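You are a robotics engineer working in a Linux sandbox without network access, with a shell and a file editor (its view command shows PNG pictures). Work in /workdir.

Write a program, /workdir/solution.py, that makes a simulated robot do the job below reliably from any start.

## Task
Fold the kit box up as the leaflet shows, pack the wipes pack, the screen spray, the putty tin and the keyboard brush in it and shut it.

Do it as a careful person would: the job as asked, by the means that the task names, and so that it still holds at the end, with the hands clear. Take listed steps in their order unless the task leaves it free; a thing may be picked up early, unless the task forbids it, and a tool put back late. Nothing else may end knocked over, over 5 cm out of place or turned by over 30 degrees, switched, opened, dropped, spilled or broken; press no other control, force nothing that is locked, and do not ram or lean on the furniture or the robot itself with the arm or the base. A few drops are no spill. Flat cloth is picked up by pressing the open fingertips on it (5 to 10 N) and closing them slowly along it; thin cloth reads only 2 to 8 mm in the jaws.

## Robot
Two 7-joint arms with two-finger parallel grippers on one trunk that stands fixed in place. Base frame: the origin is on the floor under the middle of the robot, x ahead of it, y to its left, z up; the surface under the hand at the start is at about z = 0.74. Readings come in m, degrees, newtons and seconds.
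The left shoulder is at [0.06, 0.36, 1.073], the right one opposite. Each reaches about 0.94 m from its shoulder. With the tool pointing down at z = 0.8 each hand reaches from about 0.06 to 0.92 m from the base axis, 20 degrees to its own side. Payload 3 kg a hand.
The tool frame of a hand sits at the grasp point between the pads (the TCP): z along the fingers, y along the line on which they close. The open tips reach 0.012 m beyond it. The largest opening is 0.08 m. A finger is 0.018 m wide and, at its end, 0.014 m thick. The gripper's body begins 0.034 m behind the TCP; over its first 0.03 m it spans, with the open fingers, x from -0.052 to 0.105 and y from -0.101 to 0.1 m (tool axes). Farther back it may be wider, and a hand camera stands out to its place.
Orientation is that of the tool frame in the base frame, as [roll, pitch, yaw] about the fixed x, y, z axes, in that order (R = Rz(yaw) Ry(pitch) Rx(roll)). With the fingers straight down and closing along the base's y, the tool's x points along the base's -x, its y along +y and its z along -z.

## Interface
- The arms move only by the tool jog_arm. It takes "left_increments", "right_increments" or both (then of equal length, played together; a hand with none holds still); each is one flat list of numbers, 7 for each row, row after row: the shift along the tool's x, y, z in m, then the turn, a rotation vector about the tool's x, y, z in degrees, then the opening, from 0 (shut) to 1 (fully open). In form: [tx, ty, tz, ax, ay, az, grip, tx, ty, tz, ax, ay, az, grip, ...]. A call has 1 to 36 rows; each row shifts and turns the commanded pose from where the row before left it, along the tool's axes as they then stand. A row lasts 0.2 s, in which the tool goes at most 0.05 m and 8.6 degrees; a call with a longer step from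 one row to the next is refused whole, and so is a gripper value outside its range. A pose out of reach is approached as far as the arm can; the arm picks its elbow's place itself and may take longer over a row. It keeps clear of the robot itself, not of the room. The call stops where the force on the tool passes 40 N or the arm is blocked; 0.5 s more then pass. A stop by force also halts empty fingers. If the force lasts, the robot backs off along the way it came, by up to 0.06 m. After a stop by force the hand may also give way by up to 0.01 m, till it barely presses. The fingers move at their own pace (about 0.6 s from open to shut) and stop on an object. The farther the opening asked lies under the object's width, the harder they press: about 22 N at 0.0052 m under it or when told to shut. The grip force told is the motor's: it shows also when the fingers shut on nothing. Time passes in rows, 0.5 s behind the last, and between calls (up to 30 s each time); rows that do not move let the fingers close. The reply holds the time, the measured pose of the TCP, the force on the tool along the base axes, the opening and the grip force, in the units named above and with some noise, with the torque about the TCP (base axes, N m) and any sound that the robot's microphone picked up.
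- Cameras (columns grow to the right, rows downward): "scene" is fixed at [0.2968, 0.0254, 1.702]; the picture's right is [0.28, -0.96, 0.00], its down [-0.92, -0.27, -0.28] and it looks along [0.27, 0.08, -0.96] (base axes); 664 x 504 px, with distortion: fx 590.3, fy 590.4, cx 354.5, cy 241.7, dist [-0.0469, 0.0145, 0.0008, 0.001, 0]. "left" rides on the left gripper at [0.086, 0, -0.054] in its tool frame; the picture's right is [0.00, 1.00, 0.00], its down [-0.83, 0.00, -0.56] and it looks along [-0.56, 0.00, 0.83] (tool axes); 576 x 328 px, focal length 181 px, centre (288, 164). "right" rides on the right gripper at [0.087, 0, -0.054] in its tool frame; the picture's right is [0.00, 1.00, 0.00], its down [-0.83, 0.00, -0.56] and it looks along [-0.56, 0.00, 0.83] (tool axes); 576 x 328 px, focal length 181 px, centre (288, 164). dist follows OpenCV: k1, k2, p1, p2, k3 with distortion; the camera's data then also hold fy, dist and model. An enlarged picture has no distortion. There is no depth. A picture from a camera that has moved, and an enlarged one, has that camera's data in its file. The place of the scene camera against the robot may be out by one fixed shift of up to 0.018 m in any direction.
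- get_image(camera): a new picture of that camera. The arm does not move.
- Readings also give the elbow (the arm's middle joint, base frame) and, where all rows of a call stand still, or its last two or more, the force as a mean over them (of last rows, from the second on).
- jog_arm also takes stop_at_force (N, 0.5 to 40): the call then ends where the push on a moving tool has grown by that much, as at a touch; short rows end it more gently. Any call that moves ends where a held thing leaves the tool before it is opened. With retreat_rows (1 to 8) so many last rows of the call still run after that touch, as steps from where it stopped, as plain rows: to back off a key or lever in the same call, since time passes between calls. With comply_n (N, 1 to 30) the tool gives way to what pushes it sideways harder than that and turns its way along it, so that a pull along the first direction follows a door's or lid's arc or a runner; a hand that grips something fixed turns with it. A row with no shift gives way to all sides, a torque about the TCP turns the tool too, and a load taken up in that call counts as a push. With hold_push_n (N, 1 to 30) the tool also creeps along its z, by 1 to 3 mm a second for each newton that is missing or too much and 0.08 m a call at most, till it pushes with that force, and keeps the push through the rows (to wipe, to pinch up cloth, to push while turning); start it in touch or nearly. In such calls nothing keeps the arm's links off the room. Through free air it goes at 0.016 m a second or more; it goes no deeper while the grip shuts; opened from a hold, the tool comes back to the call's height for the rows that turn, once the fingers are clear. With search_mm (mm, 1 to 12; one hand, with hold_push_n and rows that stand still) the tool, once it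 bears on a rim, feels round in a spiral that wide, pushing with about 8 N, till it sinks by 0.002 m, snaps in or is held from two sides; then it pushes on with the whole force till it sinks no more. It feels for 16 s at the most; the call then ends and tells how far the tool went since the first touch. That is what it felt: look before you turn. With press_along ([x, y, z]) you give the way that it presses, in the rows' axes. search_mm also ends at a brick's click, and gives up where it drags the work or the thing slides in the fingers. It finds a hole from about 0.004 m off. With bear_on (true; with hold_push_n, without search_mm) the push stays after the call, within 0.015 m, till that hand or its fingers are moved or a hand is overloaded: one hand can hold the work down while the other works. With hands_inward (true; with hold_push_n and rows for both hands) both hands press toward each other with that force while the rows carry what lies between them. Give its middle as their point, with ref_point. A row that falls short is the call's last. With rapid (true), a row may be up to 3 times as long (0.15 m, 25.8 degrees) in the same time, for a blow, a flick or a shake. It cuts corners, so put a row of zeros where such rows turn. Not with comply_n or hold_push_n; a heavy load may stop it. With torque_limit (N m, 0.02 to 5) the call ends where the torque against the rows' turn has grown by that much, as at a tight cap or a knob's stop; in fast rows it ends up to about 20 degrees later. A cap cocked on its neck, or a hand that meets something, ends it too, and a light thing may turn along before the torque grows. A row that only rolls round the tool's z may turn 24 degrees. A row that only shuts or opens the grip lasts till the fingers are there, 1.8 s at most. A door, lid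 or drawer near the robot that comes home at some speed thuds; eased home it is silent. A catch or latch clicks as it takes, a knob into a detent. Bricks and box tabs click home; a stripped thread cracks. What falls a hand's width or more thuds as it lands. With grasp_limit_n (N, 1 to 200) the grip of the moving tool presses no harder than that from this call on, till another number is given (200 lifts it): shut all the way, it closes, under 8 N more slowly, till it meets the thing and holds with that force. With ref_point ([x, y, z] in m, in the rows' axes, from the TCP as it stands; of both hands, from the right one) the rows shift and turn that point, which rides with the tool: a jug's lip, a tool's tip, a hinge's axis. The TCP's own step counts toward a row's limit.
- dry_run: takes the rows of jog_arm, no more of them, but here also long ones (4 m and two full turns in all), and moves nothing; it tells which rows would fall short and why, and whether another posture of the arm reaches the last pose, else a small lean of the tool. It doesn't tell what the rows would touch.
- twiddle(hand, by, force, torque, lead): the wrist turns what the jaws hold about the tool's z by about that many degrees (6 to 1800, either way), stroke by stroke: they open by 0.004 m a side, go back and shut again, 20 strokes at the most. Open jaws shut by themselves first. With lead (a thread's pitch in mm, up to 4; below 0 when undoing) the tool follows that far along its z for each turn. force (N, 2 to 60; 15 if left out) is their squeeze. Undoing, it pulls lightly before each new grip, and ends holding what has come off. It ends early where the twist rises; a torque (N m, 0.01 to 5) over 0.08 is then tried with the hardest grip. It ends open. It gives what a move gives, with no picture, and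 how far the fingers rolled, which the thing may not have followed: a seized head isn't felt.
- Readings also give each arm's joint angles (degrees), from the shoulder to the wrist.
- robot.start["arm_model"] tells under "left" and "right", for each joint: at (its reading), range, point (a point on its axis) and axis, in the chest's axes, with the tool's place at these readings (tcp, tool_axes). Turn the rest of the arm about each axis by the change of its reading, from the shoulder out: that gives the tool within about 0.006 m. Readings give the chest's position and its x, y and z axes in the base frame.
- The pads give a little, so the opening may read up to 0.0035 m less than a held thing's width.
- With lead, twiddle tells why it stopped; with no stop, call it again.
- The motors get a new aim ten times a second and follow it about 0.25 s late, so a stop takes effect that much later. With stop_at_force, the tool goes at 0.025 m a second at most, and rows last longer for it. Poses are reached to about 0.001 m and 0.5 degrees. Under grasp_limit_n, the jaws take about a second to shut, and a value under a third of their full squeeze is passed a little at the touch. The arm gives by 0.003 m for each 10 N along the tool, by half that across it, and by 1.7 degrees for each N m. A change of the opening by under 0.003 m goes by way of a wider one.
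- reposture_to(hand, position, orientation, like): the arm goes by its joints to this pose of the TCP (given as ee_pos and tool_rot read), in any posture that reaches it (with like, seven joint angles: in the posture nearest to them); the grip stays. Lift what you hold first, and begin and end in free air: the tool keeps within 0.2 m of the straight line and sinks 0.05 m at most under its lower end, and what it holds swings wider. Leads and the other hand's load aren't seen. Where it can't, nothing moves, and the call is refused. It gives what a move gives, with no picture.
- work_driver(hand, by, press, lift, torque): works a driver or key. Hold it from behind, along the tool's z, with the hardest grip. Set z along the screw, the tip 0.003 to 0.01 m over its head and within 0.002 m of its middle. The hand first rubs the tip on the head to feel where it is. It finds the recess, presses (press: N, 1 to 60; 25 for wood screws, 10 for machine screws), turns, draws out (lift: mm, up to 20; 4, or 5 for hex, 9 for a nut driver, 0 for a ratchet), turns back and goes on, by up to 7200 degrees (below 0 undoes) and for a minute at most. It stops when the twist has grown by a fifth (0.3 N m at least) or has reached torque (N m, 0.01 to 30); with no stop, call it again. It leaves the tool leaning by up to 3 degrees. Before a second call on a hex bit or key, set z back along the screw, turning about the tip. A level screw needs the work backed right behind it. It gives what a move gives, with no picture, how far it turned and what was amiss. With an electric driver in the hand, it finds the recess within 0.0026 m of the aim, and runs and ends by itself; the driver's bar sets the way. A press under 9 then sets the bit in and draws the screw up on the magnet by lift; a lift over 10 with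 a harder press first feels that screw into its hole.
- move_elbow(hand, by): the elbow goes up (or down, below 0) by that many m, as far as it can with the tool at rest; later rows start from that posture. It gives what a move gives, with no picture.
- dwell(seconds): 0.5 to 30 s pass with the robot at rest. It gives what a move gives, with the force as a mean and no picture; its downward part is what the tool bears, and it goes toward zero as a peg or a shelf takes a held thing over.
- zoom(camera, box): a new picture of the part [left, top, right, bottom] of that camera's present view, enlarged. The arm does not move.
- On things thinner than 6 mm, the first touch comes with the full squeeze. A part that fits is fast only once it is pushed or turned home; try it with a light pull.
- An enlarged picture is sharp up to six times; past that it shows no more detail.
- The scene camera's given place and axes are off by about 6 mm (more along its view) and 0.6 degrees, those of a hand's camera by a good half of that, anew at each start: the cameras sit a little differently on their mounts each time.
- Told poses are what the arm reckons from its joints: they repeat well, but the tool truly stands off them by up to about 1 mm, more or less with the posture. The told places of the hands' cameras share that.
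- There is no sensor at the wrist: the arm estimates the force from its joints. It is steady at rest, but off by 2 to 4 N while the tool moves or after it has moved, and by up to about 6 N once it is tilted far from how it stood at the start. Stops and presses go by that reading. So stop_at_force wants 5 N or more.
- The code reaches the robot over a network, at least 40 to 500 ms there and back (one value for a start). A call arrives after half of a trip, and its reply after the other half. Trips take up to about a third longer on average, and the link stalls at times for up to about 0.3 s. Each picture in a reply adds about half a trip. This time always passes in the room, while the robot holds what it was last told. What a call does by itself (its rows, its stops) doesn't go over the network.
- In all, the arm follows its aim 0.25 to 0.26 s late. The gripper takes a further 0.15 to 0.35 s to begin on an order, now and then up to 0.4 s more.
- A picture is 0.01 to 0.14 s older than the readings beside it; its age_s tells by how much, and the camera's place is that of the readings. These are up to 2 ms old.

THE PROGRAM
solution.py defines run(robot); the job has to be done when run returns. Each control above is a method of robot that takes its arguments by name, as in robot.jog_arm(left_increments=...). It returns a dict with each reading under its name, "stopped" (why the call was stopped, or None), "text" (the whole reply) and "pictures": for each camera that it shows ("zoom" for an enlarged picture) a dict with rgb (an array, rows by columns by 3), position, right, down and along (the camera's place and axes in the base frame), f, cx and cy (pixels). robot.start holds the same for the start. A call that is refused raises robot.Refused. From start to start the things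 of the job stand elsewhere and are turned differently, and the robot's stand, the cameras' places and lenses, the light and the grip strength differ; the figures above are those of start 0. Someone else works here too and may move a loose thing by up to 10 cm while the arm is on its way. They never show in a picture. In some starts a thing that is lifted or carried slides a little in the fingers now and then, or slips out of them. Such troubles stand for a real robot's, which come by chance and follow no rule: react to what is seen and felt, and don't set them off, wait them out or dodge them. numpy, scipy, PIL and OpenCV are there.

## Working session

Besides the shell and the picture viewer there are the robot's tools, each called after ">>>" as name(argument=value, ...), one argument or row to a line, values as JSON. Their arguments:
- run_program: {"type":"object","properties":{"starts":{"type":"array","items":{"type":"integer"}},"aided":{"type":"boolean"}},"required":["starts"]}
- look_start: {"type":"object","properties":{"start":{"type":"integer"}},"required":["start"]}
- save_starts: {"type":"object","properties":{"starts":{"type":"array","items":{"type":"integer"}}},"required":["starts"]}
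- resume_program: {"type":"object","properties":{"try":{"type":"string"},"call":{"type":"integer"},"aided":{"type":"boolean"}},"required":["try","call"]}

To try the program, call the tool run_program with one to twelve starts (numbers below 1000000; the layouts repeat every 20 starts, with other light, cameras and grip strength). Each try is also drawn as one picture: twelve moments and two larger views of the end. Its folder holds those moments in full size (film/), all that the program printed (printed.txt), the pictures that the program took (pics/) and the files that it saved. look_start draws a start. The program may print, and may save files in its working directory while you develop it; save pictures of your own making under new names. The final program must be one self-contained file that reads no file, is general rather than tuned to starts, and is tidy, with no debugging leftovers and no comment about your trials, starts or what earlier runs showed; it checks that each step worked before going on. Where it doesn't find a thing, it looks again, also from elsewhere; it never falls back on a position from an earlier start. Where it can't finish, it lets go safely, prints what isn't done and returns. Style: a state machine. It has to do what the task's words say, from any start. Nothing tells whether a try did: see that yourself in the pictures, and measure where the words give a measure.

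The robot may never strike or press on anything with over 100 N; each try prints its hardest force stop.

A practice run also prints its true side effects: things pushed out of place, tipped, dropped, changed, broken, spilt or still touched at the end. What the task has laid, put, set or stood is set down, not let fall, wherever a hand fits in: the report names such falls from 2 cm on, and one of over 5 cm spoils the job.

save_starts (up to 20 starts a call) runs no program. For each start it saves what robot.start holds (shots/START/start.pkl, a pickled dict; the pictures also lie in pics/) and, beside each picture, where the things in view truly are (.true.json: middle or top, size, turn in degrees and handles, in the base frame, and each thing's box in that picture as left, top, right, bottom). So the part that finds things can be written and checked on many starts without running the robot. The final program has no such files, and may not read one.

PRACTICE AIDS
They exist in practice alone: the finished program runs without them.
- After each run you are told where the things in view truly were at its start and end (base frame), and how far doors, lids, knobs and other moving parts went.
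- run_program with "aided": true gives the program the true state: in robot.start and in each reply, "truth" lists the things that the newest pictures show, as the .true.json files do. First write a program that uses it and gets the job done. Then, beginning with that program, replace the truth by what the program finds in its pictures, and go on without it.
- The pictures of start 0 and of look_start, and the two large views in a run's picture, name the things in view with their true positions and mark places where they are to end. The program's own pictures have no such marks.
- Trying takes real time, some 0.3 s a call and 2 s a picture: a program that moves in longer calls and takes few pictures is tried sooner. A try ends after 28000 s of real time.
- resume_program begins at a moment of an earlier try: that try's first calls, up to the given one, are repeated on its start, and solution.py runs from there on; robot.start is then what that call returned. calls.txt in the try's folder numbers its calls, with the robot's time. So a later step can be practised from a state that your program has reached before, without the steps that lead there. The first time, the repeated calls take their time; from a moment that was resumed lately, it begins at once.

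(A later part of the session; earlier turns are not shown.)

>>> run_program(
  starts=[0,12],
  aided=true,
)

```text
start 0: the program ran to its end; ended at 43 s after 30 calls; force stops 0; side effects: none; picture: runs/058_start0/film.png
truly, at the start (base frame, m): kit box middle [0.513, 0.023, 0.741], turned 28.0 degrees; wipes pack middle [0.713, 0.143, 0.75], turned -73.0 degrees; kit box inside top [0.512, 0.024, 0.743], turned 28.0 degrees; screen spray middle [0.709, 0.276, 0.75], turned -50.0 degrees; putty tin middle [0.733, -0.043, 0.75], turned 69.0 degrees; keyboard brush middle [0.739, 0.05, 0.749], turned -169.0 degrees; kit box right lid wing middle [0.493, 0.257, 0.741], turned to 0.0 degrees (shut 90.0, open 0.0); kit box right back ear middle [0.552, 0.167, 0.741], turned to 0.0 degrees (shut 90.0, open 0.0); kit box lid middle [0.412, 0.21, 0.741], turned to -0.0 degrees (shut 90.0, open 0.0); kit box left front ear middle [0.474, -0.123, 0.741], turned to -0.0 degrees (shut 90.0, open 0.0); kit box back wall middle [0.461, 0.118, 0.741], turned to -0.0 degrees (shut 90.0, open 0.0); kit box wall top middle [0.578, -0.098, 0.741], turned to -0.0 degrees (shut 90.0, open 0.0); kit box inner wall middle [0.591, -0.122, 0.741], turned to 0.0 degrees (shut 90.0, open 0.0); kit box front wall middle [0.564, -0.073, 0.741], turned to -0.0 degrees (shut 90.0, open 0.0); kit box right side middle [0.604, 0.072, 0.741], turned to -0.0 degrees (shut 90.0, open 0.0); kit box lid flap middle [0.365, 0.297, 0.741], turned to 0.0 degrees (shut 90.0, open 0.0)
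truly, at the end (base frame, m): kit box middle [0.513, 0.023, 0.741], turned 28.0 degrees; wipes pack middle [0.713, 0.143, 0.75], turned -73.0 degrees; kit box inside top [0.512, 0.025, 0.743], turned 28.0 degrees; screen spray middle [0.709, 0.276, 0.75], turned -50.0 degrees; putty tin middle [0.733, -0.043, 0.75], turned 69.0 degrees; keyboard brush middle [0.739, 0.05, 0.749], turned -169.0 degrees; kit box left side middle [0.422, -0.025, 0.746], turned to 10.5 degrees (shut 90.0, open 0.0); kit box right side middle [0.604, 0.072, 0.745], turned to 8.5 degrees (shut 90.0, open 0.0); kit box left front ear middle [0.474, -0.122, 0.746], turned to -0.3 degrees (shut 90.0, open 0.0); kit box right back ear middle [0.553, 0.167, 0.745], turned to 0.4 degrees (shut 90.0, open 0.0); kit box left back ear middle [0.371, 0.07, 0.746], turned to -0.2 degrees (shut 90.0, open 0.0); kit box front wall middle [0.564, -0.073, 0.742], turned to 0.1 degrees (shut 90.0, open 0.0); kit box right front ear middle [0.656, -0.025, 0.745], turned to 0.1 degrees (shut 90.0, open 0.0); kit box wall top middle [0.577, -0.097, 0.742], turned to -0.0 degrees (shut 90.0, open 0.0); kit box back wall middle [0.461, 0.119, 0.742], turned to 0.0 degrees (shut 90.0, open 0.0); kit box inner wall middle [0.59, -0.122, 0.742], turned to -0.0 degrees (shut 90.0, open 0.0)
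truly, parts that move: kit box right lid wing turns from 90 (shut) to 0 (open) degrees: 0 at the start, 0 to 1.6 on the way, 1.4 at the end; kit box right back ear turns from 90 (shut) to 0 (open) degrees: 0 at the start, 0 to 0.4 on the way, 0.4 at the end; kit box lid turns from 90 (shut) to 0 (open) degrees: -0 at the start, -0 to -0 on the way, -0 at the end; kit box left front ear turns from 90 (shut) to 0 (open) degrees: -0 at the start, -0.3 to -0 on the way, -0.3 at the end; kit box back wall turns from 90 (shut) to 0 (open) degrees: -0 at the start, -0 to 0.6 on the way, 0 at the end; kit box wall top turns from 90 (shut) to 0 (open) degrees: -0 at the start, -0 to -0 on the way, -0 at the end; kit box inner wall turns from 90 (shut) to 0 (open) degrees: 0 at the start, 0 to 0 on the way, -0 at the end; kit box front wall turns from 90 (shut) to 0 (open) degrees: -0 at the start, -0 to 0.1 on the way, 0.1 at the end
== survey #8 t=12 gap 67('bar', 'bar') fmax 2 sw[32, 30]
  look #12 sh0.89/275 err[-1.7 -0.3] 0.5 nw=6/0
  look #28 sh0.80/252 err[-2. -2.] 0.1 fw=9/8 nw=16/10
  look #30 sh0.79/248 err[-2.  -2.1] 0.1 fw=9/8 nw=16/10
TROUBLE start_side_walls a side wall still lies flat
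 at #30 t=42 F[-98 -21 84][-0 1 -0]w80 D[144 31 81][1 1 -0]w60 fw=8 nw=10 box[2.  2.1 1. ] tilt0
== start_side_walls #30 t=42 gap 67('j6', 'bar') fmax 18 sw[51, 45]

start 12: the program ran to its end; ended at 21 s after 13 calls; force stops 0; side effects: none; picture: runs/058_start12/film.png
truly, at the start (base frame, m): kit box middle [0.458, 0.203, 0.741], turned 161.0 degrees; wipes pack middle [0.649, 0.096, 0.75], turned -141.0 degrees; kit box inside top [0.457, 0.202, 0.743], turned 161.0 degrees; screen spray middle [0.734, 0.301, 0.75], turned -113.0 degrees; putty tin middle [0.682, -0.079, 0.75], turned -61.0 degrees; keyboard brush middle [0.639, -0.175, 0.749], turned 162.0 degrees; kit box left lid wing middle [0.475, -0.031, 0.741], turned to 0.0 degrees (shut 90.0, open 0.0); kit box inner wall middle [0.512, 0.358, 0.741], turned to -0.0 degrees (shut 90.0, open 0.0); kit box wall top middle [0.503, 0.332, 0.741], turned to -0.0 degrees (shut 90.0, open 0.0); kit box lid flap middle [0.355, -0.09, 0.741], turned to 0.0 degrees (shut 90.0, open 0.0); kit box left back ear middle [0.52, 0.067, 0.741], turned to 0.0 degrees (shut 90.0, open 0.0); kit box lid middle [0.388, 0.003, 0.741], turned to 0.0 degrees (shut 90.0, open 0.0); kit box front wall middle [0.494, 0.306, 0.741], turned to -0.0 degrees (shut 90.0, open 0.0); kit box left front ear middle [0.592, 0.273, 0.741], turned to -0.0 degrees (shut 90.0, open 0.0); kit box right front ear middle [0.396, 0.341, 0.741], turned to -0.0 degrees (shut 90.0, open 0.0); kit box back wall middle [0.422, 0.101, 0.741], turned to -0.0 degrees (shut 90.0, open 0.0)
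truly, at the end (base frame, m): kit box middle [0.458, 0.203, 0.741], turned 161.0 degrees; wipes pack middle [0.649, 0.096, 0.75], turned -141.0 degrees; kit box inside top [0.457, 0.202, 0.743], turned 161.0 degrees; screen spray middle [0.734, 0.301, 0.75], turned -113.0 degrees; putty tin middle [0.682, -0.079, 0.75], turned -61.0 degrees; keyboard brush middle [0.639, -0.175, 0.749], turned 162.0 degrees; kit box left side middle [0.556, 0.169, 0.741], turned to -0.0 degrees (shut 90.0, open 0.0); kit box right side middle [0.36, 0.238, 0.741], turned to 0.0 degrees (shut 90.0, open 0.0); kit box left back ear middle [0.52, 0.067, 0.741], turned to 0.0 degrees (shut 90.0, open 0.0); kit box right front ear middle [0.396, 0.341, 0.741], turned to -0.0 degrees (shut 90.0, open 0.0); kit box back wall middle [0.422, 0.101, 0.741], turned to -0.0 degrees (shut 90.0, open 0.0); kit box left front ear middle [0.592, 0.273, 0.741], turned to -0.0 degrees (shut 90.0, open 0.0); kit box right back ear middle [0.325, 0.135, 0.741], turned to 0.0 degrees (shut 90.0, open 0.0); kit box front wall middle [0.494, 0.306, 0.741], turned to -0.0 degrees (shut 90.0, open 0.0); kit box wall top middle [0.503, 0.332, 0.741], turned to -0.0 degrees (shut 90.0, open 0.0); kit box left lid wing middle [0.475, -0.031, 0.741], turned to 0.0 degrees (shut 90.0, open 0.0)
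truly, parts that move: kit box left lid wing turns from 90 (shut) to 0 (open) degrees: 0 at the start, 0 to 0 on the way, 0 at the end; kit box inner wall turns from 90 (shut) to 0 (open) degrees: -0 at the start, -0 to -0 on the way, -0 at the end; kit box wall top turns from 90 (shut) to 0 (open) degrees: -0 at the start, -0 to -0 on the way, -0 at the end; kit box lid flap turns from 90 (shut) to 0 (open) degrees: 0 at the start, 0 to 0 on the way, 0 at the end; kit box left back ear turns from 90 (shut) to 0 (open) degrees: 0 at the start, 0 to 0 on the way, 0 at the end; kit box lid turns from 90 (shut) to 0 (open) degrees: 0 at the start, 0 to 0 on the way, 0 at the end; kit box front wall turns from 90 (shut) to 0 (open) degrees: -0 at the start, -0 to -0 on the way, -0 at the end; kit box left front ear turns from 90 (shut) to 0 (open) degrees: -0 at the start, -0 to -0 on the way, -0 at the end
== survey #8 t=13 gap 68('bar', 'bar') fmax 2 sw[32, 26]
   ! 10 ['left hand out of reach, approached as far as the arm can: row 1']
  look #12 sh0.89/260 err[-0.4  1.1] 0.4 
   ! 13 ["left hand out of reach, approached as far as the arm can: row 1 (row 1: the arm would meet the robot's body; short by 0.015 m and 0.0 degrees)"]
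TROUBLE start_side_walls a move ended early: out of reach
 at #13 t=21 F[-146 -27 78][-0 -0 0]w60 D[97 24 84][2 1 -0]w80  box[ 0.4 -1.1  1. ] tilt0
== start_side_walls #13 t=21 gap 112('block', 'cam') fmax 3 sw[8, 50]
```

```bash
cd /workdir && ls && ls src dev tmp | head -150 && wc -l src/*.py && cat mk.sh && cat src/a_base.py
```

```text
__pycache__
dev
mk.sh
pics
runs
shots
solution.py
src
start0
tmp
dev:
e1.py
e10.py
e11.py
e12.py
e13.py
e14.py
e15.py
e16.py
e17.py
e18.py
e19.py
e2.py
e20.py
e21.py
e22.py
e23.py
e24.py
e25.py
e26.py
e27.py
e28.py
e29.py
e3.py
e30.py
e31.py
e32.py
e33.py
e34.py
e35.py
e36.py
e37.py
e4.py
e5.py
e6.py
e7.py
e8.py
e9.py
lib0.py
rec.py

src:
a_base.py
b_vision.py
c_arms.py
e_job.py

tmp:
a.png
b.png
ev.py
geo.py
ik.py
m0.png
m1.png
m2.png
m3.png
mont.py
p.sh
q.sh
rect.py
t1.py
t2.py
t3.py
t4.py
t5.py
t6.py
t7.py
t8.py
t9.py
top.py
truth.pkl
v1.py
v2.py
  166 src/a_base.py
  220 src/b_vision.py
  177 src/c_arms.py
  351 src/e_job.py
  914 total
#!/bin/bash
# mk.sh 'practice arguments' [extra file]
cd /workdir; cat src/*.py dev/rec.py $2 > solution.py; printf "\n\ndef run(robot):\n    practice(robot, $1)\n" >> solution.py; python3 -m py_compile solution.py && date
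"""Folds the kit box, packs the wipes, spray, putty and brush into it and shuts it.

Lengths are in mm and angles in degrees. In the box frame the origin lies on the table under the
middle of the base, y runs toward the lid, x away from the robot and z up.
"""
import math
from collections import namedtuple

import cv2
import numpy as np
from scipy.optimize import least_squares
from scipy.spatial.transform import Rotation

HANDS = ('left', 'right')
TABLE = 740.0
X, Y, Z = np.eye(3)


class Trouble(Exception):
    """A step did not turn out as it should."""


# ---------------------------------------------------------------------------------- geometry

def vec(*values):
    return np.array(values, float)


def unit(v):
    return np.asarray(v, float) / np.linalg.norm(v)


def cs(angle):
    return math.cos(math.radians(angle)), math.sin(math.radians(angle))


def wrap(angle, period=360.0):
    return (angle + period / 2) % period - period / 2


def rot(axis, angle):
    x, y, z = unit(axis)
    c, s = cs(angle)
    cross = np.array([[0, -z, y], [z, 0, -x], [-y, x, 0]])
    return np.eye(3) + s * cross + (1 - c) * cross @ cross


def from_rotvec(v):
    return Rotation.from_rotvec(v, degrees=True).as_matrix()


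def to_rotvec(R):
    return Rotation.from_matrix(R).as_rotvec(degrees=True)


def upright(heading):
    """Tool axes with the fingers straight down and the camera toward the heading."""
    return rot(Z, heading) @ np.diag([1.0, -1.0, -1.0])


# ------------------------------------------------------------------------------- the blank

CARD = 3.0
SIDE_X, SIDE_LEN, EAR_Y = 78.8, 49.5, 80.7
FRONT_Y, FRONT_LEN, ROLL_LEN = -84.0, 49.2, 102.0
BACK_Y, BACK_LEN, LID_LEN = 84.0, 49.0, 158.0
WING_X, WING_LEN = 74.5, 40.0
FLAP_Y, FLAP_LEN = 291.0, 40.0
SIDES = {1: 'far', -1: 'near'}

Panel = namedtuple('Panel', 'parent crease outward outline')


def blank_panels():
    """The panels of the flat blank, parents first."""
    def panel(parent, crease, outward, outline):
        return Panel(parent, vec(*crease, CARD / 2), vec(*outward, 0), np.array(outline, float))

    def both_halves(half):
        return half + [(-x, y) for x, y in reversed(half)]

    panels = {
        'base': panel(None, (0, 0), (0, 1), both_halves([(SIDE_X, FRONT_Y), (SIDE_X, BACK_Y)])),
        'front': panel('base', (0, FRONT_Y), (0, -1), both_halves([(80, FRONT_Y), (80, -133.2)])),
        'rim': panel('front', (0, -133.2), (0, -1), both_halves([(77, -133.2), (77, -139.9)])),
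        'inner': panel('rim', (0, -139.9), (0, -1), both_halves([(76.5, -139.9), (73, -187)])),
        'back': panel('base', (0, BACK_Y), (0, 1), both_halves([(78, BACK_Y), (78, 133)])),
        'lid': panel('back', (0, 133), (0, 1), both_halves([(WING_X, 133), (WING_X, FLAP_Y)])),
        'flap': panel('lid', (0, FLAP_Y), (0, 1), both_halves([(69.5, FLAP_Y), (58, 331)])),
    }
    for s, side in SIDES.items():
        def half(points):
            return [(s * x, y) for x, y in points]

        wall = f'{side} wall'
        panels[wall] = panel('base', (s * SIDE_X, 0), (s, 0), half(
            [(SIDE_X, -EAR_Y), (128.3, -EAR_Y), (128.3, EAR_Y), (SIDE_X, EAR_Y)]))
        panels[f'{side} front ear'] = panel(wall, (0, -EAR_Y), (0, -1), half(
            [(81.5, -EAR_Y), (126.4, -EAR_Y), (126.4, -120), (116.5, -140), (81.5, -140)]))
        panels[f'{side} back ear'] = panel(wall, (0, EAR_Y), (0, 1), half(
            [(81.5, EAR_Y), (126.2, EAR_Y), (126.2, 116.5), (116, 136.5), (81.5, 136.5)]))
        panels[f'{side} wing'] = panel('lid', (s * WING_X, 0), (s, 0), half(
            [(WING_X, 139.3), (90.5, 147.5), (100, 158), (108, 171), (114.7, 186), (114.7, 269.5), (WING_X, 284.5)]))
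        panels[f'{side} tab'] = panel('inner', (0, -187), (0, -1), half(
            [(26, -187), (60, -187), (58, -190), (28, -190)]))
    return panels


PANELS = blank_panels()


class Box:
    """Where the box is believed to be and how far each crease is folded."""

    def __init__(self, x, y, yaw, hand=1, folds=None):
        self.x, self.y, self.yaw, self.hand = x, y, yaw, hand
        self.folds = dict(folds or dict.fromkeys(PANELS, 0.0))
        self.origin = vec(x, y, TABLE)
        self.axes = rot(Z, yaw) @ np.diag([1.0, hand, 1.0])

    def value(self, name):
        return self.folds[name] if name in PANELS else getattr(self, name)

    def changed(self, values):
        place = [values.get(name, getattr(self, name)) for name in ('x', 'y', 'yaw')]
        return Box(*place, self.hand, {name: values.get(name, a) for name, a in self.folds.items()})

    def world(self, point):
        return self.origin + np.asarray(point, float) @ self.axes.T

    def local(self, point):
        return (np.asarray(point, float) - self.origin) @ self.axes

    def placements(self):
        """For each panel the turn and shift that take it from the flat blank into the room."""
        placed = {'base': (self.axes, self.origin)}
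        for name, panel in PANELS.items():
            if panel.parent:
                R, p = placed[panel.parent]
                fold = rot((panel.outward[1], -panel.outward[0], 0), self.folds[name])
                placed[name] = (R @ fold, p + R @ (panel.crease - fold @ panel.crease))
        return placed

    def solids(self, names=PANELS):
        """The corners of each panel in the room."""
        placed = self.placements()
        return [SLABS[name] @ placed[name][0].T + placed[name][1] for name in names]


def prism(outline, height):
    return np.array([(x, y, z) for z in (0, height) for x, y in outline], float)


def rim_samples(outline, spacing=5.0):
    """Points along an outline, each with the direction of its edge."""
    points, directions = [], []
    for a, b in zip(outline, np.roll(outline, -1, axis=0)):
        count = int(np.linalg.norm(b - a) / spacing)
        for i in range(count):
            points.append(vec(*(a + (b - a) * (i + 0.5) / count), 0))
            directions.append(vec(*unit(b - a), 0))
    return np.array(points), np.array(directions)


SLABS = {name: prism(panel.outline, CARD) for name, panel in PANELS.items()}
RIMS = {name: rim_samples(panel.outline) for name, panel in PANELS.items()}
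```

```bash
cd /workdir && cat src/b_vision.py
```

```text
# ------------------------------------------------------------------------------------ vision

def sample(image, uv):
    uv = uv.astype(np.float32)
    return cv2.remap(image, uv[..., 0], uv[..., 1], cv2.INTER_LINEAR)


class Camera:
    """What is known of one camera beyond its data sheet: its mounting error and its white."""

    def __init__(self, shift_sigma, turn_sigma):
        self.sigma = vec(shift_sigma, shift_sigma, 2 * shift_sigma, *[turn_sigma] * 3)
        self.mount = np.zeros(6)
        self.white = None


class View:
    """A picture with its camera's place."""

    def __init__(self, picture, camera, robot_parts=()):
        self.camera = camera
        self.told = (np.array(picture['position']) * 1000,
                     np.column_stack([picture[axis] for axis in ('right', 'down', 'along')]))
        self.focal = vec(picture['f'], picture.get('fy') or picture['f'])
        self.centre = vec(picture['cx'], picture['cy']) - 0.5
        self.dist = picture.get('dist')
        self.raw = cv2.GaussianBlur(picture['rgb'].astype(np.float32), (0, 0), 0.7)
        self.shape = self.raw.shape[:2]
        self.free = self.mask_robot(robot_parts)
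        if camera.white is None:
            camera.white = self.guess_white()
        self.balance()

    def guess_white(self):
        """The colour of the table: that of the bright pixels which are least tinged."""
        pixels = self.raw[::3, ::3].reshape(-1, 3) + 1
        pixels = pixels[pixels.min(1) > np.percentile(pixels.min(1), 85)]
        tinge = pixels[:, 0] / pixels[:, 2]
        white = np.median(pixels[tinge <= np.percentile(tinge, 60)], axis=0)
        return white / white[1]

    def balance(self):
        """Derives the measures of how much each pixel looks like card."""
        self.rgb = self.raw / self.camera.white.astype(np.float32)
        r, g, b = np.moveaxis(self.rgb + 4, 2, 0)
        self.brown = r - g
        red, yellow = np.log(r / g), np.log(g / b)
        card = np.minimum((red - 0.085) / 0.03, (yellow - 0.11) / 0.05)
        card = np.minimum(card, np.minimum((0.42 - red) / 0.05, (0.8 - yellow) / 0.1))
        self.card = np.clip(card, -1, 1) * self.free * np.clip((g - 15) / 15, 0, 1)

    def place(self, mount=None):
        mount = self.camera.mount if mount is None else mount
        p, R = self.told
        return p + R @ mount[:3], R @ from_rotvec(mount[3:])

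    def project(self, points, place=None):
        p, R = place or self.place()
        local = (points - p) @ R
        xy = local[..., :2] / np.maximum(local[..., 2:], 10)
        if self.dist is not None:
            k1, k2, p1, p2, k3 = self.dist
            xy = np.clip(xy, -1.5, 1.5)
            x, y = xy[..., 0], xy[..., 1]
            r2 = x * x + y * y
            radial = 1 + r2 * (k1 + r2 * (k2 + r2 * k3))
            xy = np.stack([x * radial + 2 * p1 * x * y + p2 * (r2 + 2 * x * x),
                           y * radial + p1 * (r2 + 2 * y * y) + 2 * p2 * x * y], -1)
        return xy * self.focal + self.centre

    def silhouette(self, solids):
        """Mask of the pixels that these convex solids cover."""
        mask, place = np.zeros(self.shape, np.uint8), self.place()
        for corners in solids:
            if ((corners - place[0]) @ place[1][:, 2]).max() > 15:
                uv = np.clip(self.project(corners, place), -4000, 4000)
                cv2.fillConvexPoly(mask, cv2.convexHull((uv * 8).astype(np.int32)), 1, shift=3)
        return mask

    def mask_robot(self, parts):
        """1 where the robot does not hide the room."""
        p, R = self.place()
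        cube = np.array([(x, y, z) for x in (-1, 1) for y in (-1, 1) for z in (-0.4, 0.4)]) @ R.T
        solids = []
        for a, b, radius in parts:
            centres = np.linspace(a, b, 6)
            centres = centres[(centres - p) @ R[:, 2] > radius + 10]
            if len(centres):
                solids.append((centres[[0, -1], None] + cube * radius).reshape(-1, 3))
        return 1 - self.silhouette(solids).astype(np.float32)

    def overlap(self, box):
        """How well the box's outline covers the card in the picture."""
        return float((self.card * self.silhouette(box.solids())).sum())

    def edge_matches(self, box, reach):
        """Pairs points on the box's outline with the card's edge, within reach mm of them."""
        place, placed, outline = self.place(), box.placements(), self.silhouette(box.solids())
        steps, matches = np.linspace(-1, 1, 25), {}
        for name, (points, directions) in RIMS.items():
            R, p = placed[name]
            room = points @ R.T + p
            bottom, top = self.project(room, place), self.project(room + CARD * R[:, 2], place)
            normal = (self.project(room + directions @ R.T, place) - bottom)[:, ::-1] * (1, -1)
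            normal /= np.linalg.norm(normal, axis=1, keepdims=True) + 1e-9
            middle = self.project(SLABS[name].mean(0) @ R.T + p, place)
            normal *= np.sign((((bottom + top) / 2 - middle) * normal).sum(1))[:, None]
            upper = ((top - bottom) * normal).sum(1) > 0
            uv = np.where(upper[:, None], top, bottom)
            depth = (room - place[0]) @ place[1][:, 2]
            scale = self.focal[0] / np.maximum(depth, 30)
            span = np.maximum(reach * scale, 3.0)
            line = uv[:, None] + normal[:, None] * (span[:, None] * steps)[..., None]
            covered = sample(outline, line)
            usable = ((depth > 30) & (covered[:, -4:].max(1) == 0) & (covered[:, :4].min(1) == 1)
                      & (sample(self.free, line).min(1) > 0.99))
            brown, card = sample(self.brown, line), sample(self.card, line)
            drop = brown[:, :-4] - brown[:, 4:]
            peak = drop.argmax(1)
            weight = np.maximum(drop - 0.5 * drop.max(1, keepdims=True), 0)
            weight *= abs(np.arange(drop.shape[1]) - peak[:, None]) <= 6
            offset = (weight * steps[2:-2]).sum(1) / (weight.sum(1) + 1e-9) * span
            found = usable & (card[:, :3].mean(1) > 0.3) & (card[:, -3:].mean(1) < 0.1)
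            if usable.any():
                matches[name] = Match((points + np.outer(upper, CARD * Z))[found], normal[found],
                                      ((uv * normal).sum(1) + offset)[found], scale[found], usable.sum())
        return matches

    def from_above(self, image, xs, ys, height=0.0):
        """An image of this view laid flat on a level plane; rows run along x, columns along y."""
        grid = np.stack([*np.meshgrid(xs, ys, indexing='ij'), np.full((len(xs), len(ys)), TABLE + height)], -1)
        p, R = self.place()
        ahead = (grid - p) @ R[:, 2] > 20
        return sample(image, np.where(ahead[..., None], self.project(grid), -10))


Match = namedtuple('Match', 'points normals targets scales sought')
Fit = namedtuple('Fit', 'box share count')


def fit_box(views, box, spreads, reaches=(8, 4, 2.5), cameras=()):
    """Fits the values named in spreads (each with its prior spread), and these cameras' mounts."""
    names = list(spreads)
    prior = vec(*[box.value(n) for n in names], *[0] * (6 * len(cameras)))
    sigma = np.concatenate([list(spreads.values())] + [camera.sigma for camera in cameras])
    state = np.concatenate([prior[:len(names)]] + [camera.mount for camera in cameras])

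    def misses(values):
        placed = box.changed(dict(zip(names, values))).placements()
        mounts = dict(zip(cameras, values[len(names):].reshape(-1, 6)))
        result = []
        for view, matches in zip(views, found):
            room = np.concatenate([m.points @ placed[n][0].T + placed[n][1] for n, m in matches.items()])
            normals, targets, scales = (np.concatenate([m[i] for m in matches.values()]) for i in (1, 2, 3))
            uv = view.project(room, view.place(mounts.get(view.camera)))
            result.append(((uv * normals).sum(1) - targets) / np.minimum(scales, 1.5))
        return np.concatenate(result)

    for reach in reaches:
        found = [view.edge_matches(box, reach) for view in views]
        views, found = [v for v, m in zip(views, found) if m], [m for m in found if m]
        if not views or len(misses(state)) < 20:
            return Fit(box, 0.0, 0)

        def residuals(values):
            miss = misses(values)
            return np.r_[miss / (1 + (miss / (reach / 4)) ** 2) ** 0.35, (values - prior) / sigma]

        state = least_squares(residuals, state, x_scale=sigma, max_nfev=12).x
        box = box.changed(dict(zip(names, state)))
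        for camera, mount in zip(cameras, state[len(names):].reshape(-1, 6)):
            camera.mount = mount
    count = int((abs(misses(state)) < 1.5).sum())
    return Fit(box, count / sum(m.sought for matches in found for m in matches.values()), count)


def scan_fold(views, box, name, angles):
    """The angle of one crease that best explains the views; among equals, the expected one."""
    angles = np.array(angles, float)
    scores = np.array([sum(view.overlap(box.changed({name: a})) for view in views) for a in angles])
    return float(angles[np.argmax(scores - 0.5 * abs(angles - box.folds[name]))])


def search_box(view, folds, hand=None, cell=4.0):
    """Finds the box anywhere on the table by matching its footprint with the card in view."""
    xs, ys = np.arange(50, 1150, cell), np.arange(-700, 700, cell)
    card = view.from_above(view.card, xs, ys)
    size, best = int(380 / cell), (-np.inf,)
    for yaw in range(-90, 90, 4):
        for sign in (hand,) if hand else (1, -1):
            inside = np.zeros((2 * size + 1,) * 2, np.uint8)
            for corners in Box(0, 0, yaw, sign, folds).solids():
                cv2.fillConvexPoly(inside, cv2.convexHull(np.int32(np.round(corners[:, 1::-1] / cell) + size)), 1)
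            border = cv2.dilate(inside, np.ones((11, 11), np.uint8)) - inside
            score = cv2.filter2D(card, -1, inside - np.float32(2.5) * border, borderType=cv2.BORDER_CONSTANT)
            i, j = np.unravel_index(score.argmax(), score.shape)
            best = max(best, (score[i, j], xs[i], ys[j], yaw, sign))
    return Box(*best[1:], folds)


def climb(views, box):
    """Shifts and turns the box step by step to where its outline covers the most card."""
    def score(candidate):
        return sum(view.overlap(candidate) for view in views)

    best = score(box)
    for size in (24, 12, 6, 3):
        for _ in range(8):
            c, s = cs(box.yaw)
            swing = math.radians(size / 4) * 80 * box.hand
            steps = [(size * c, size * s, 0), (-size * s, size * c, 0), (swing * c, swing * s, size / 4)]
            trials = [box.changed({'x': box.x + k * x, 'y': box.y + k * y, 'yaw': box.yaw + k * yaw})
                      for x, y, yaw in steps for k in (1, -1)]
            scores = [score(trial) for trial in trials]
            if max(scores) <= best:
                break
            best, box = max(scores), trials[int(np.argmax(scores))]
    return box
```

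```bash
cd /workdir && cat src/c_arms.py
```

```text
# -------------------------------------------------------------------------------------- arms

Pose = namedtuple('Pose', 'p R opening', defaults=(None, None, None))
TIP = vec(0, 0, 12)
FINGER_WIDTH, FINGER_THICKNESS, FULL_OPENING = 17.2, 14.3, 80.0
ELBOW_OUT = 50.0


class Chain:
    """The kinematics of one arm."""

    def __init__(self, hand, start):
        model = start['arm_model'][hand]
        self.side = 1 if hand == 'left' else -1
        self.chest = (np.array(start['chest axes']).T, np.array(start['chest position']) * 1000)
        self.joints = list(zip(np.array(model['axis']), np.array(model['point']) * 1000, model['at']))
        self.tool = (np.array(model['tcp']) * 1000, np.array(model['tool_axes']).T)
        self.limits = np.array(model['range']).T

    def forward(self, angles):
        """The tool's pose, and a point on and the direction of each joint's axis."""
        R, p = self.chest
        points, axes = [], []
        for (axis, point, reading), angle in zip(self.joints, angles):
            points.append(R @ point + p)
            axes.append(R @ axis)
            turn = rot(axis, angle - reading)
            R, p = R @ turn, p + R @ (point - turn @ point)
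        return Pose(R @ self.tool[0] + p, R @ self.tool[1]), points, axes

    def elbow_circle(self, points):
        """How far the elbow is swung outward from its highest place, and the rise of its circle."""
        line = unit(points[4] - points[0])
        up = unit(Z - line * line[2])
        high, out = (points[3] - points[0]) @ up, (points[3] - points[0]) @ np.cross(up, line) * self.side
        return math.degrees(math.atan2(out, high)), math.hypot(out, high) * up[2]

    def solve(self, pose, swivel=ELBOW_OUT):
        """Joint angles for a pose with the elbow swung out, and by how much they miss it."""
        def misses(angles):
            tool, points, _ = self.forward(angles)
            return np.r_[tool.p - pose.p, 2 * to_rotvec(pose.R.T @ tool.R),
                         0.2 * (self.elbow_circle(points)[0] - swivel)]

        heading = wrap(math.degrees(math.atan2(-pose.R[1, 0], -pose.R[0, 0])) * self.side + 90) - 90
        low, high = self.limits[0] + 4, self.limits[1] - 4
        low[1] = 8
        guess = np.clip([-30, 55, 65, 120, -swivel, 50, 55 + heading], low + 1, high - 1)
        result = least_squares(misses, guess, bounds=(low, high), max_nfev=40)
        return result.x, float(np.linalg.norm(result.fun[:6]))

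    def parts(self, angles, tool, opening):
        """Capsules (two ends and a radius) that enclose the arm and its hand."""
        _, points, axes = self.forward(angles)
        shoulder, elbow, wrist = points[0], points[3], points[4]
        back, across = axes[4] * np.sign(axes[4] @ (elbow - wrist)), -axes[5]
        hand = [((0, 0, -240), (0, 0, -120), 46), ((0, 75, -64), (0, -75, -64), 31),
                ((88, 0, -56), (50, 0, -80), 19), ((-41, 0, -50), (-41, 0, -80), 16)]
        hand += [((0, s * (opening / 2 + 7), 2), (0, s * (opening / 2 + 18), -32), 13) for s in (1, -1)]
        return [(shoulder, elbow, 75), (wrist + 360 * back, wrist + 240 * back, 60),
                (wrist + 200 * back + 75 * across, wrist + 90 * across, 35),
                (wrist - 20 * across, wrist + 80 * across, 50), (wrist, tool.p - 207 * tool.R[:, 2], 48)
                ] + [(tool.p + tool.R @ a, tool.p + tool.R @ b, radius) for a, b, radius in hand]


class Arms:
    """Moves the arms through way points given in the base frame."""

    def __init__(self, robot):
        self.robot = robot
        self.reading = robot.start
        self.chains = {hand: Chain(hand, robot.start) for hand in HANDS}
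        self.aim = {hand: self.pose(hand) for hand in HANDS}
        self.clicks = 0

    def call(self, control, **arguments):
        try:
            reply = getattr(self.robot, control)(**arguments)
        except self.robot.Refused as refusal:
            raise Trouble(f'{control} was refused: {refusal}') from refusal
        if 'left_ee_pos' in reply:
            self.reading = reply
        self.clicks += sum(line.count('click') for line in reply['text'].splitlines() if 'heard' in line)
        return reply

    def pose(self, hand):
        R = Rotation.from_euler('xyz', self.reading[f'{hand}_tool_rot'], degrees=True).as_matrix()
        return Pose(np.array(self.reading[f'{hand}_ee_pos']) * 1000, R, min(self.opening(hand), FULL_OPENING))

    def opening(self, hand):
        return self.reading[f'{hand}_width'] * 1000

    def lift_force(self, hand):
        return self.reading[f'{hand}_ft_force'][2]

    def angles(self, hand):
        return self.reading[f'{hand}_joint angles']

    def parts(self):
        return [part for hand in HANDS
                for part in self.chains[hand].parts(self.angles(hand), self.pose(hand), self.opening(hand))]

    def take_aim(self, hand):
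        """Takes the measured pose as the one that further steps start from."""
        self.aim[hand] = self.pose(hand)._replace(opening=self.aim[hand].opening)

    def shifted(self, hand, shift, opening=None):
        return Pose(self.aim[hand].p + shift, None, opening)

    def plan_rows(self, paths, step, turn):
        """Cuts the paths into the same number of short steps for each hand."""
        rows = {hand: [self.aim[hand]] for hand in paths}
        for i in range(max(map(len, paths.values()))):
            legs = {}
            for hand, path in paths.items():
                now = rows[hand][-1]
                goal = Pose(*(old if new is None else new for old, new in zip(now, path[min(i, len(path) - 1)])))
                legs[hand] = (now, goal.p - now.p, to_rotvec(now.R.T @ goal.R), goal.opening)
            count = max(math.ceil(max(np.linalg.norm(shift) / step, np.linalg.norm(spin) / turn, 1) - 1e-6)
                        for _, shift, spin, _ in legs.values())
            for hand, (now, shift, spin, opening) in legs.items():
                rows[hand] += [Pose(now.p + shift * k / count, now.R @ from_rotvec(spin * k / count), opening)
                               for k in range(1, count + 1)]
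        return rows

    def move(self, paths, step=40.0, turn=8.0, rest=0, **options):
        """Plays the hands' paths together; a row goes at most step mm and turn degrees."""
        rows = {hand: poses + poses[-1:] * rest for hand, poses in self.plan_rows(paths, step, turn).items()}
        for first in range(0, len(next(iter(rows.values()))) - 1, 36):
            increments = {}
            for hand, poses in rows.items():
                poses = poses[first:first + 37]
                increments[f'{hand}_increments'] = [
                    float(value) for a, b in zip(poses, poses[1:])
                    for value in (*(a.R.T @ (b.p - a.p) / 1000), *to_rotvec(a.R.T @ b.R), b.opening / FULL_OPENING)]
            reply = self.call('jog_arm', **increments, **options)
            for hand, poses in rows.items():
                self.aim[hand] = poses[first:first + 37][-1]
            if reply['stopped'] or 'out of reach' in reply['text']:
                for hand in paths:
                    self.take_aim(hand)
                raise Trouble(f"a move ended early: {reply['stopped'] or 'out of reach'}")

    def grip(self, hand, opening):
        self.move({hand: [Pose(opening=opening)]}, rest=1)

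    def swing(self, hand, pose):
        """Goes by the joints to a pose in free air, arriving with the elbow out."""
        angles, _ = self.chains[hand].solve(pose)
        reply = self.call('reposture_to', hand=hand, position=(pose.p / 1000).tolist(), like=angles.tolist(),
                          orientation=Rotation.from_matrix(pose.R).as_euler('xyz', degrees=True).tolist())
        self.take_aim(hand)
        if reply['stopped']:
            raise Trouble(f"a swing ended early: {reply['stopped']}")

    def spread(self, *hands):
        """Swings the elbows out again, which keeps the two wrists apart."""
        for hand in hands or HANDS:
            chain = self.chains[hand]
            swivel, rise = chain.elbow_circle(chain.forward(self.angles(hand))[1])
            if swivel < ELBOW_OUT - 10:
                self.call('move_elbow', hand=hand, by=rise * (cs(ELBOW_OUT)[0] - cs(swivel)[0]) / 1000)

    def press(self, hand, force, travel=8.0):
        """Goes down until the hand bears with this force; tells whether it met something."""
        idle, top = self.lift_force(hand), self.aim[hand].p[2]
        for _ in range(12):
            borne = self.lift_force(hand) - idle
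            if abs(borne - force) < max(1.5, 0.12 * force):
                return True
            if borne < 2 and top - self.aim[hand].p[2] > travel:
                return False
            sink = min(6.0, 0.3 * (force - borne) + (1.0 if borne < 2 else 0))
            self.move({hand: [self.shifted(hand, -sink * Z)]}, step=2, rest=1)
        return self.lift_force(hand) - idle > force / 2
```

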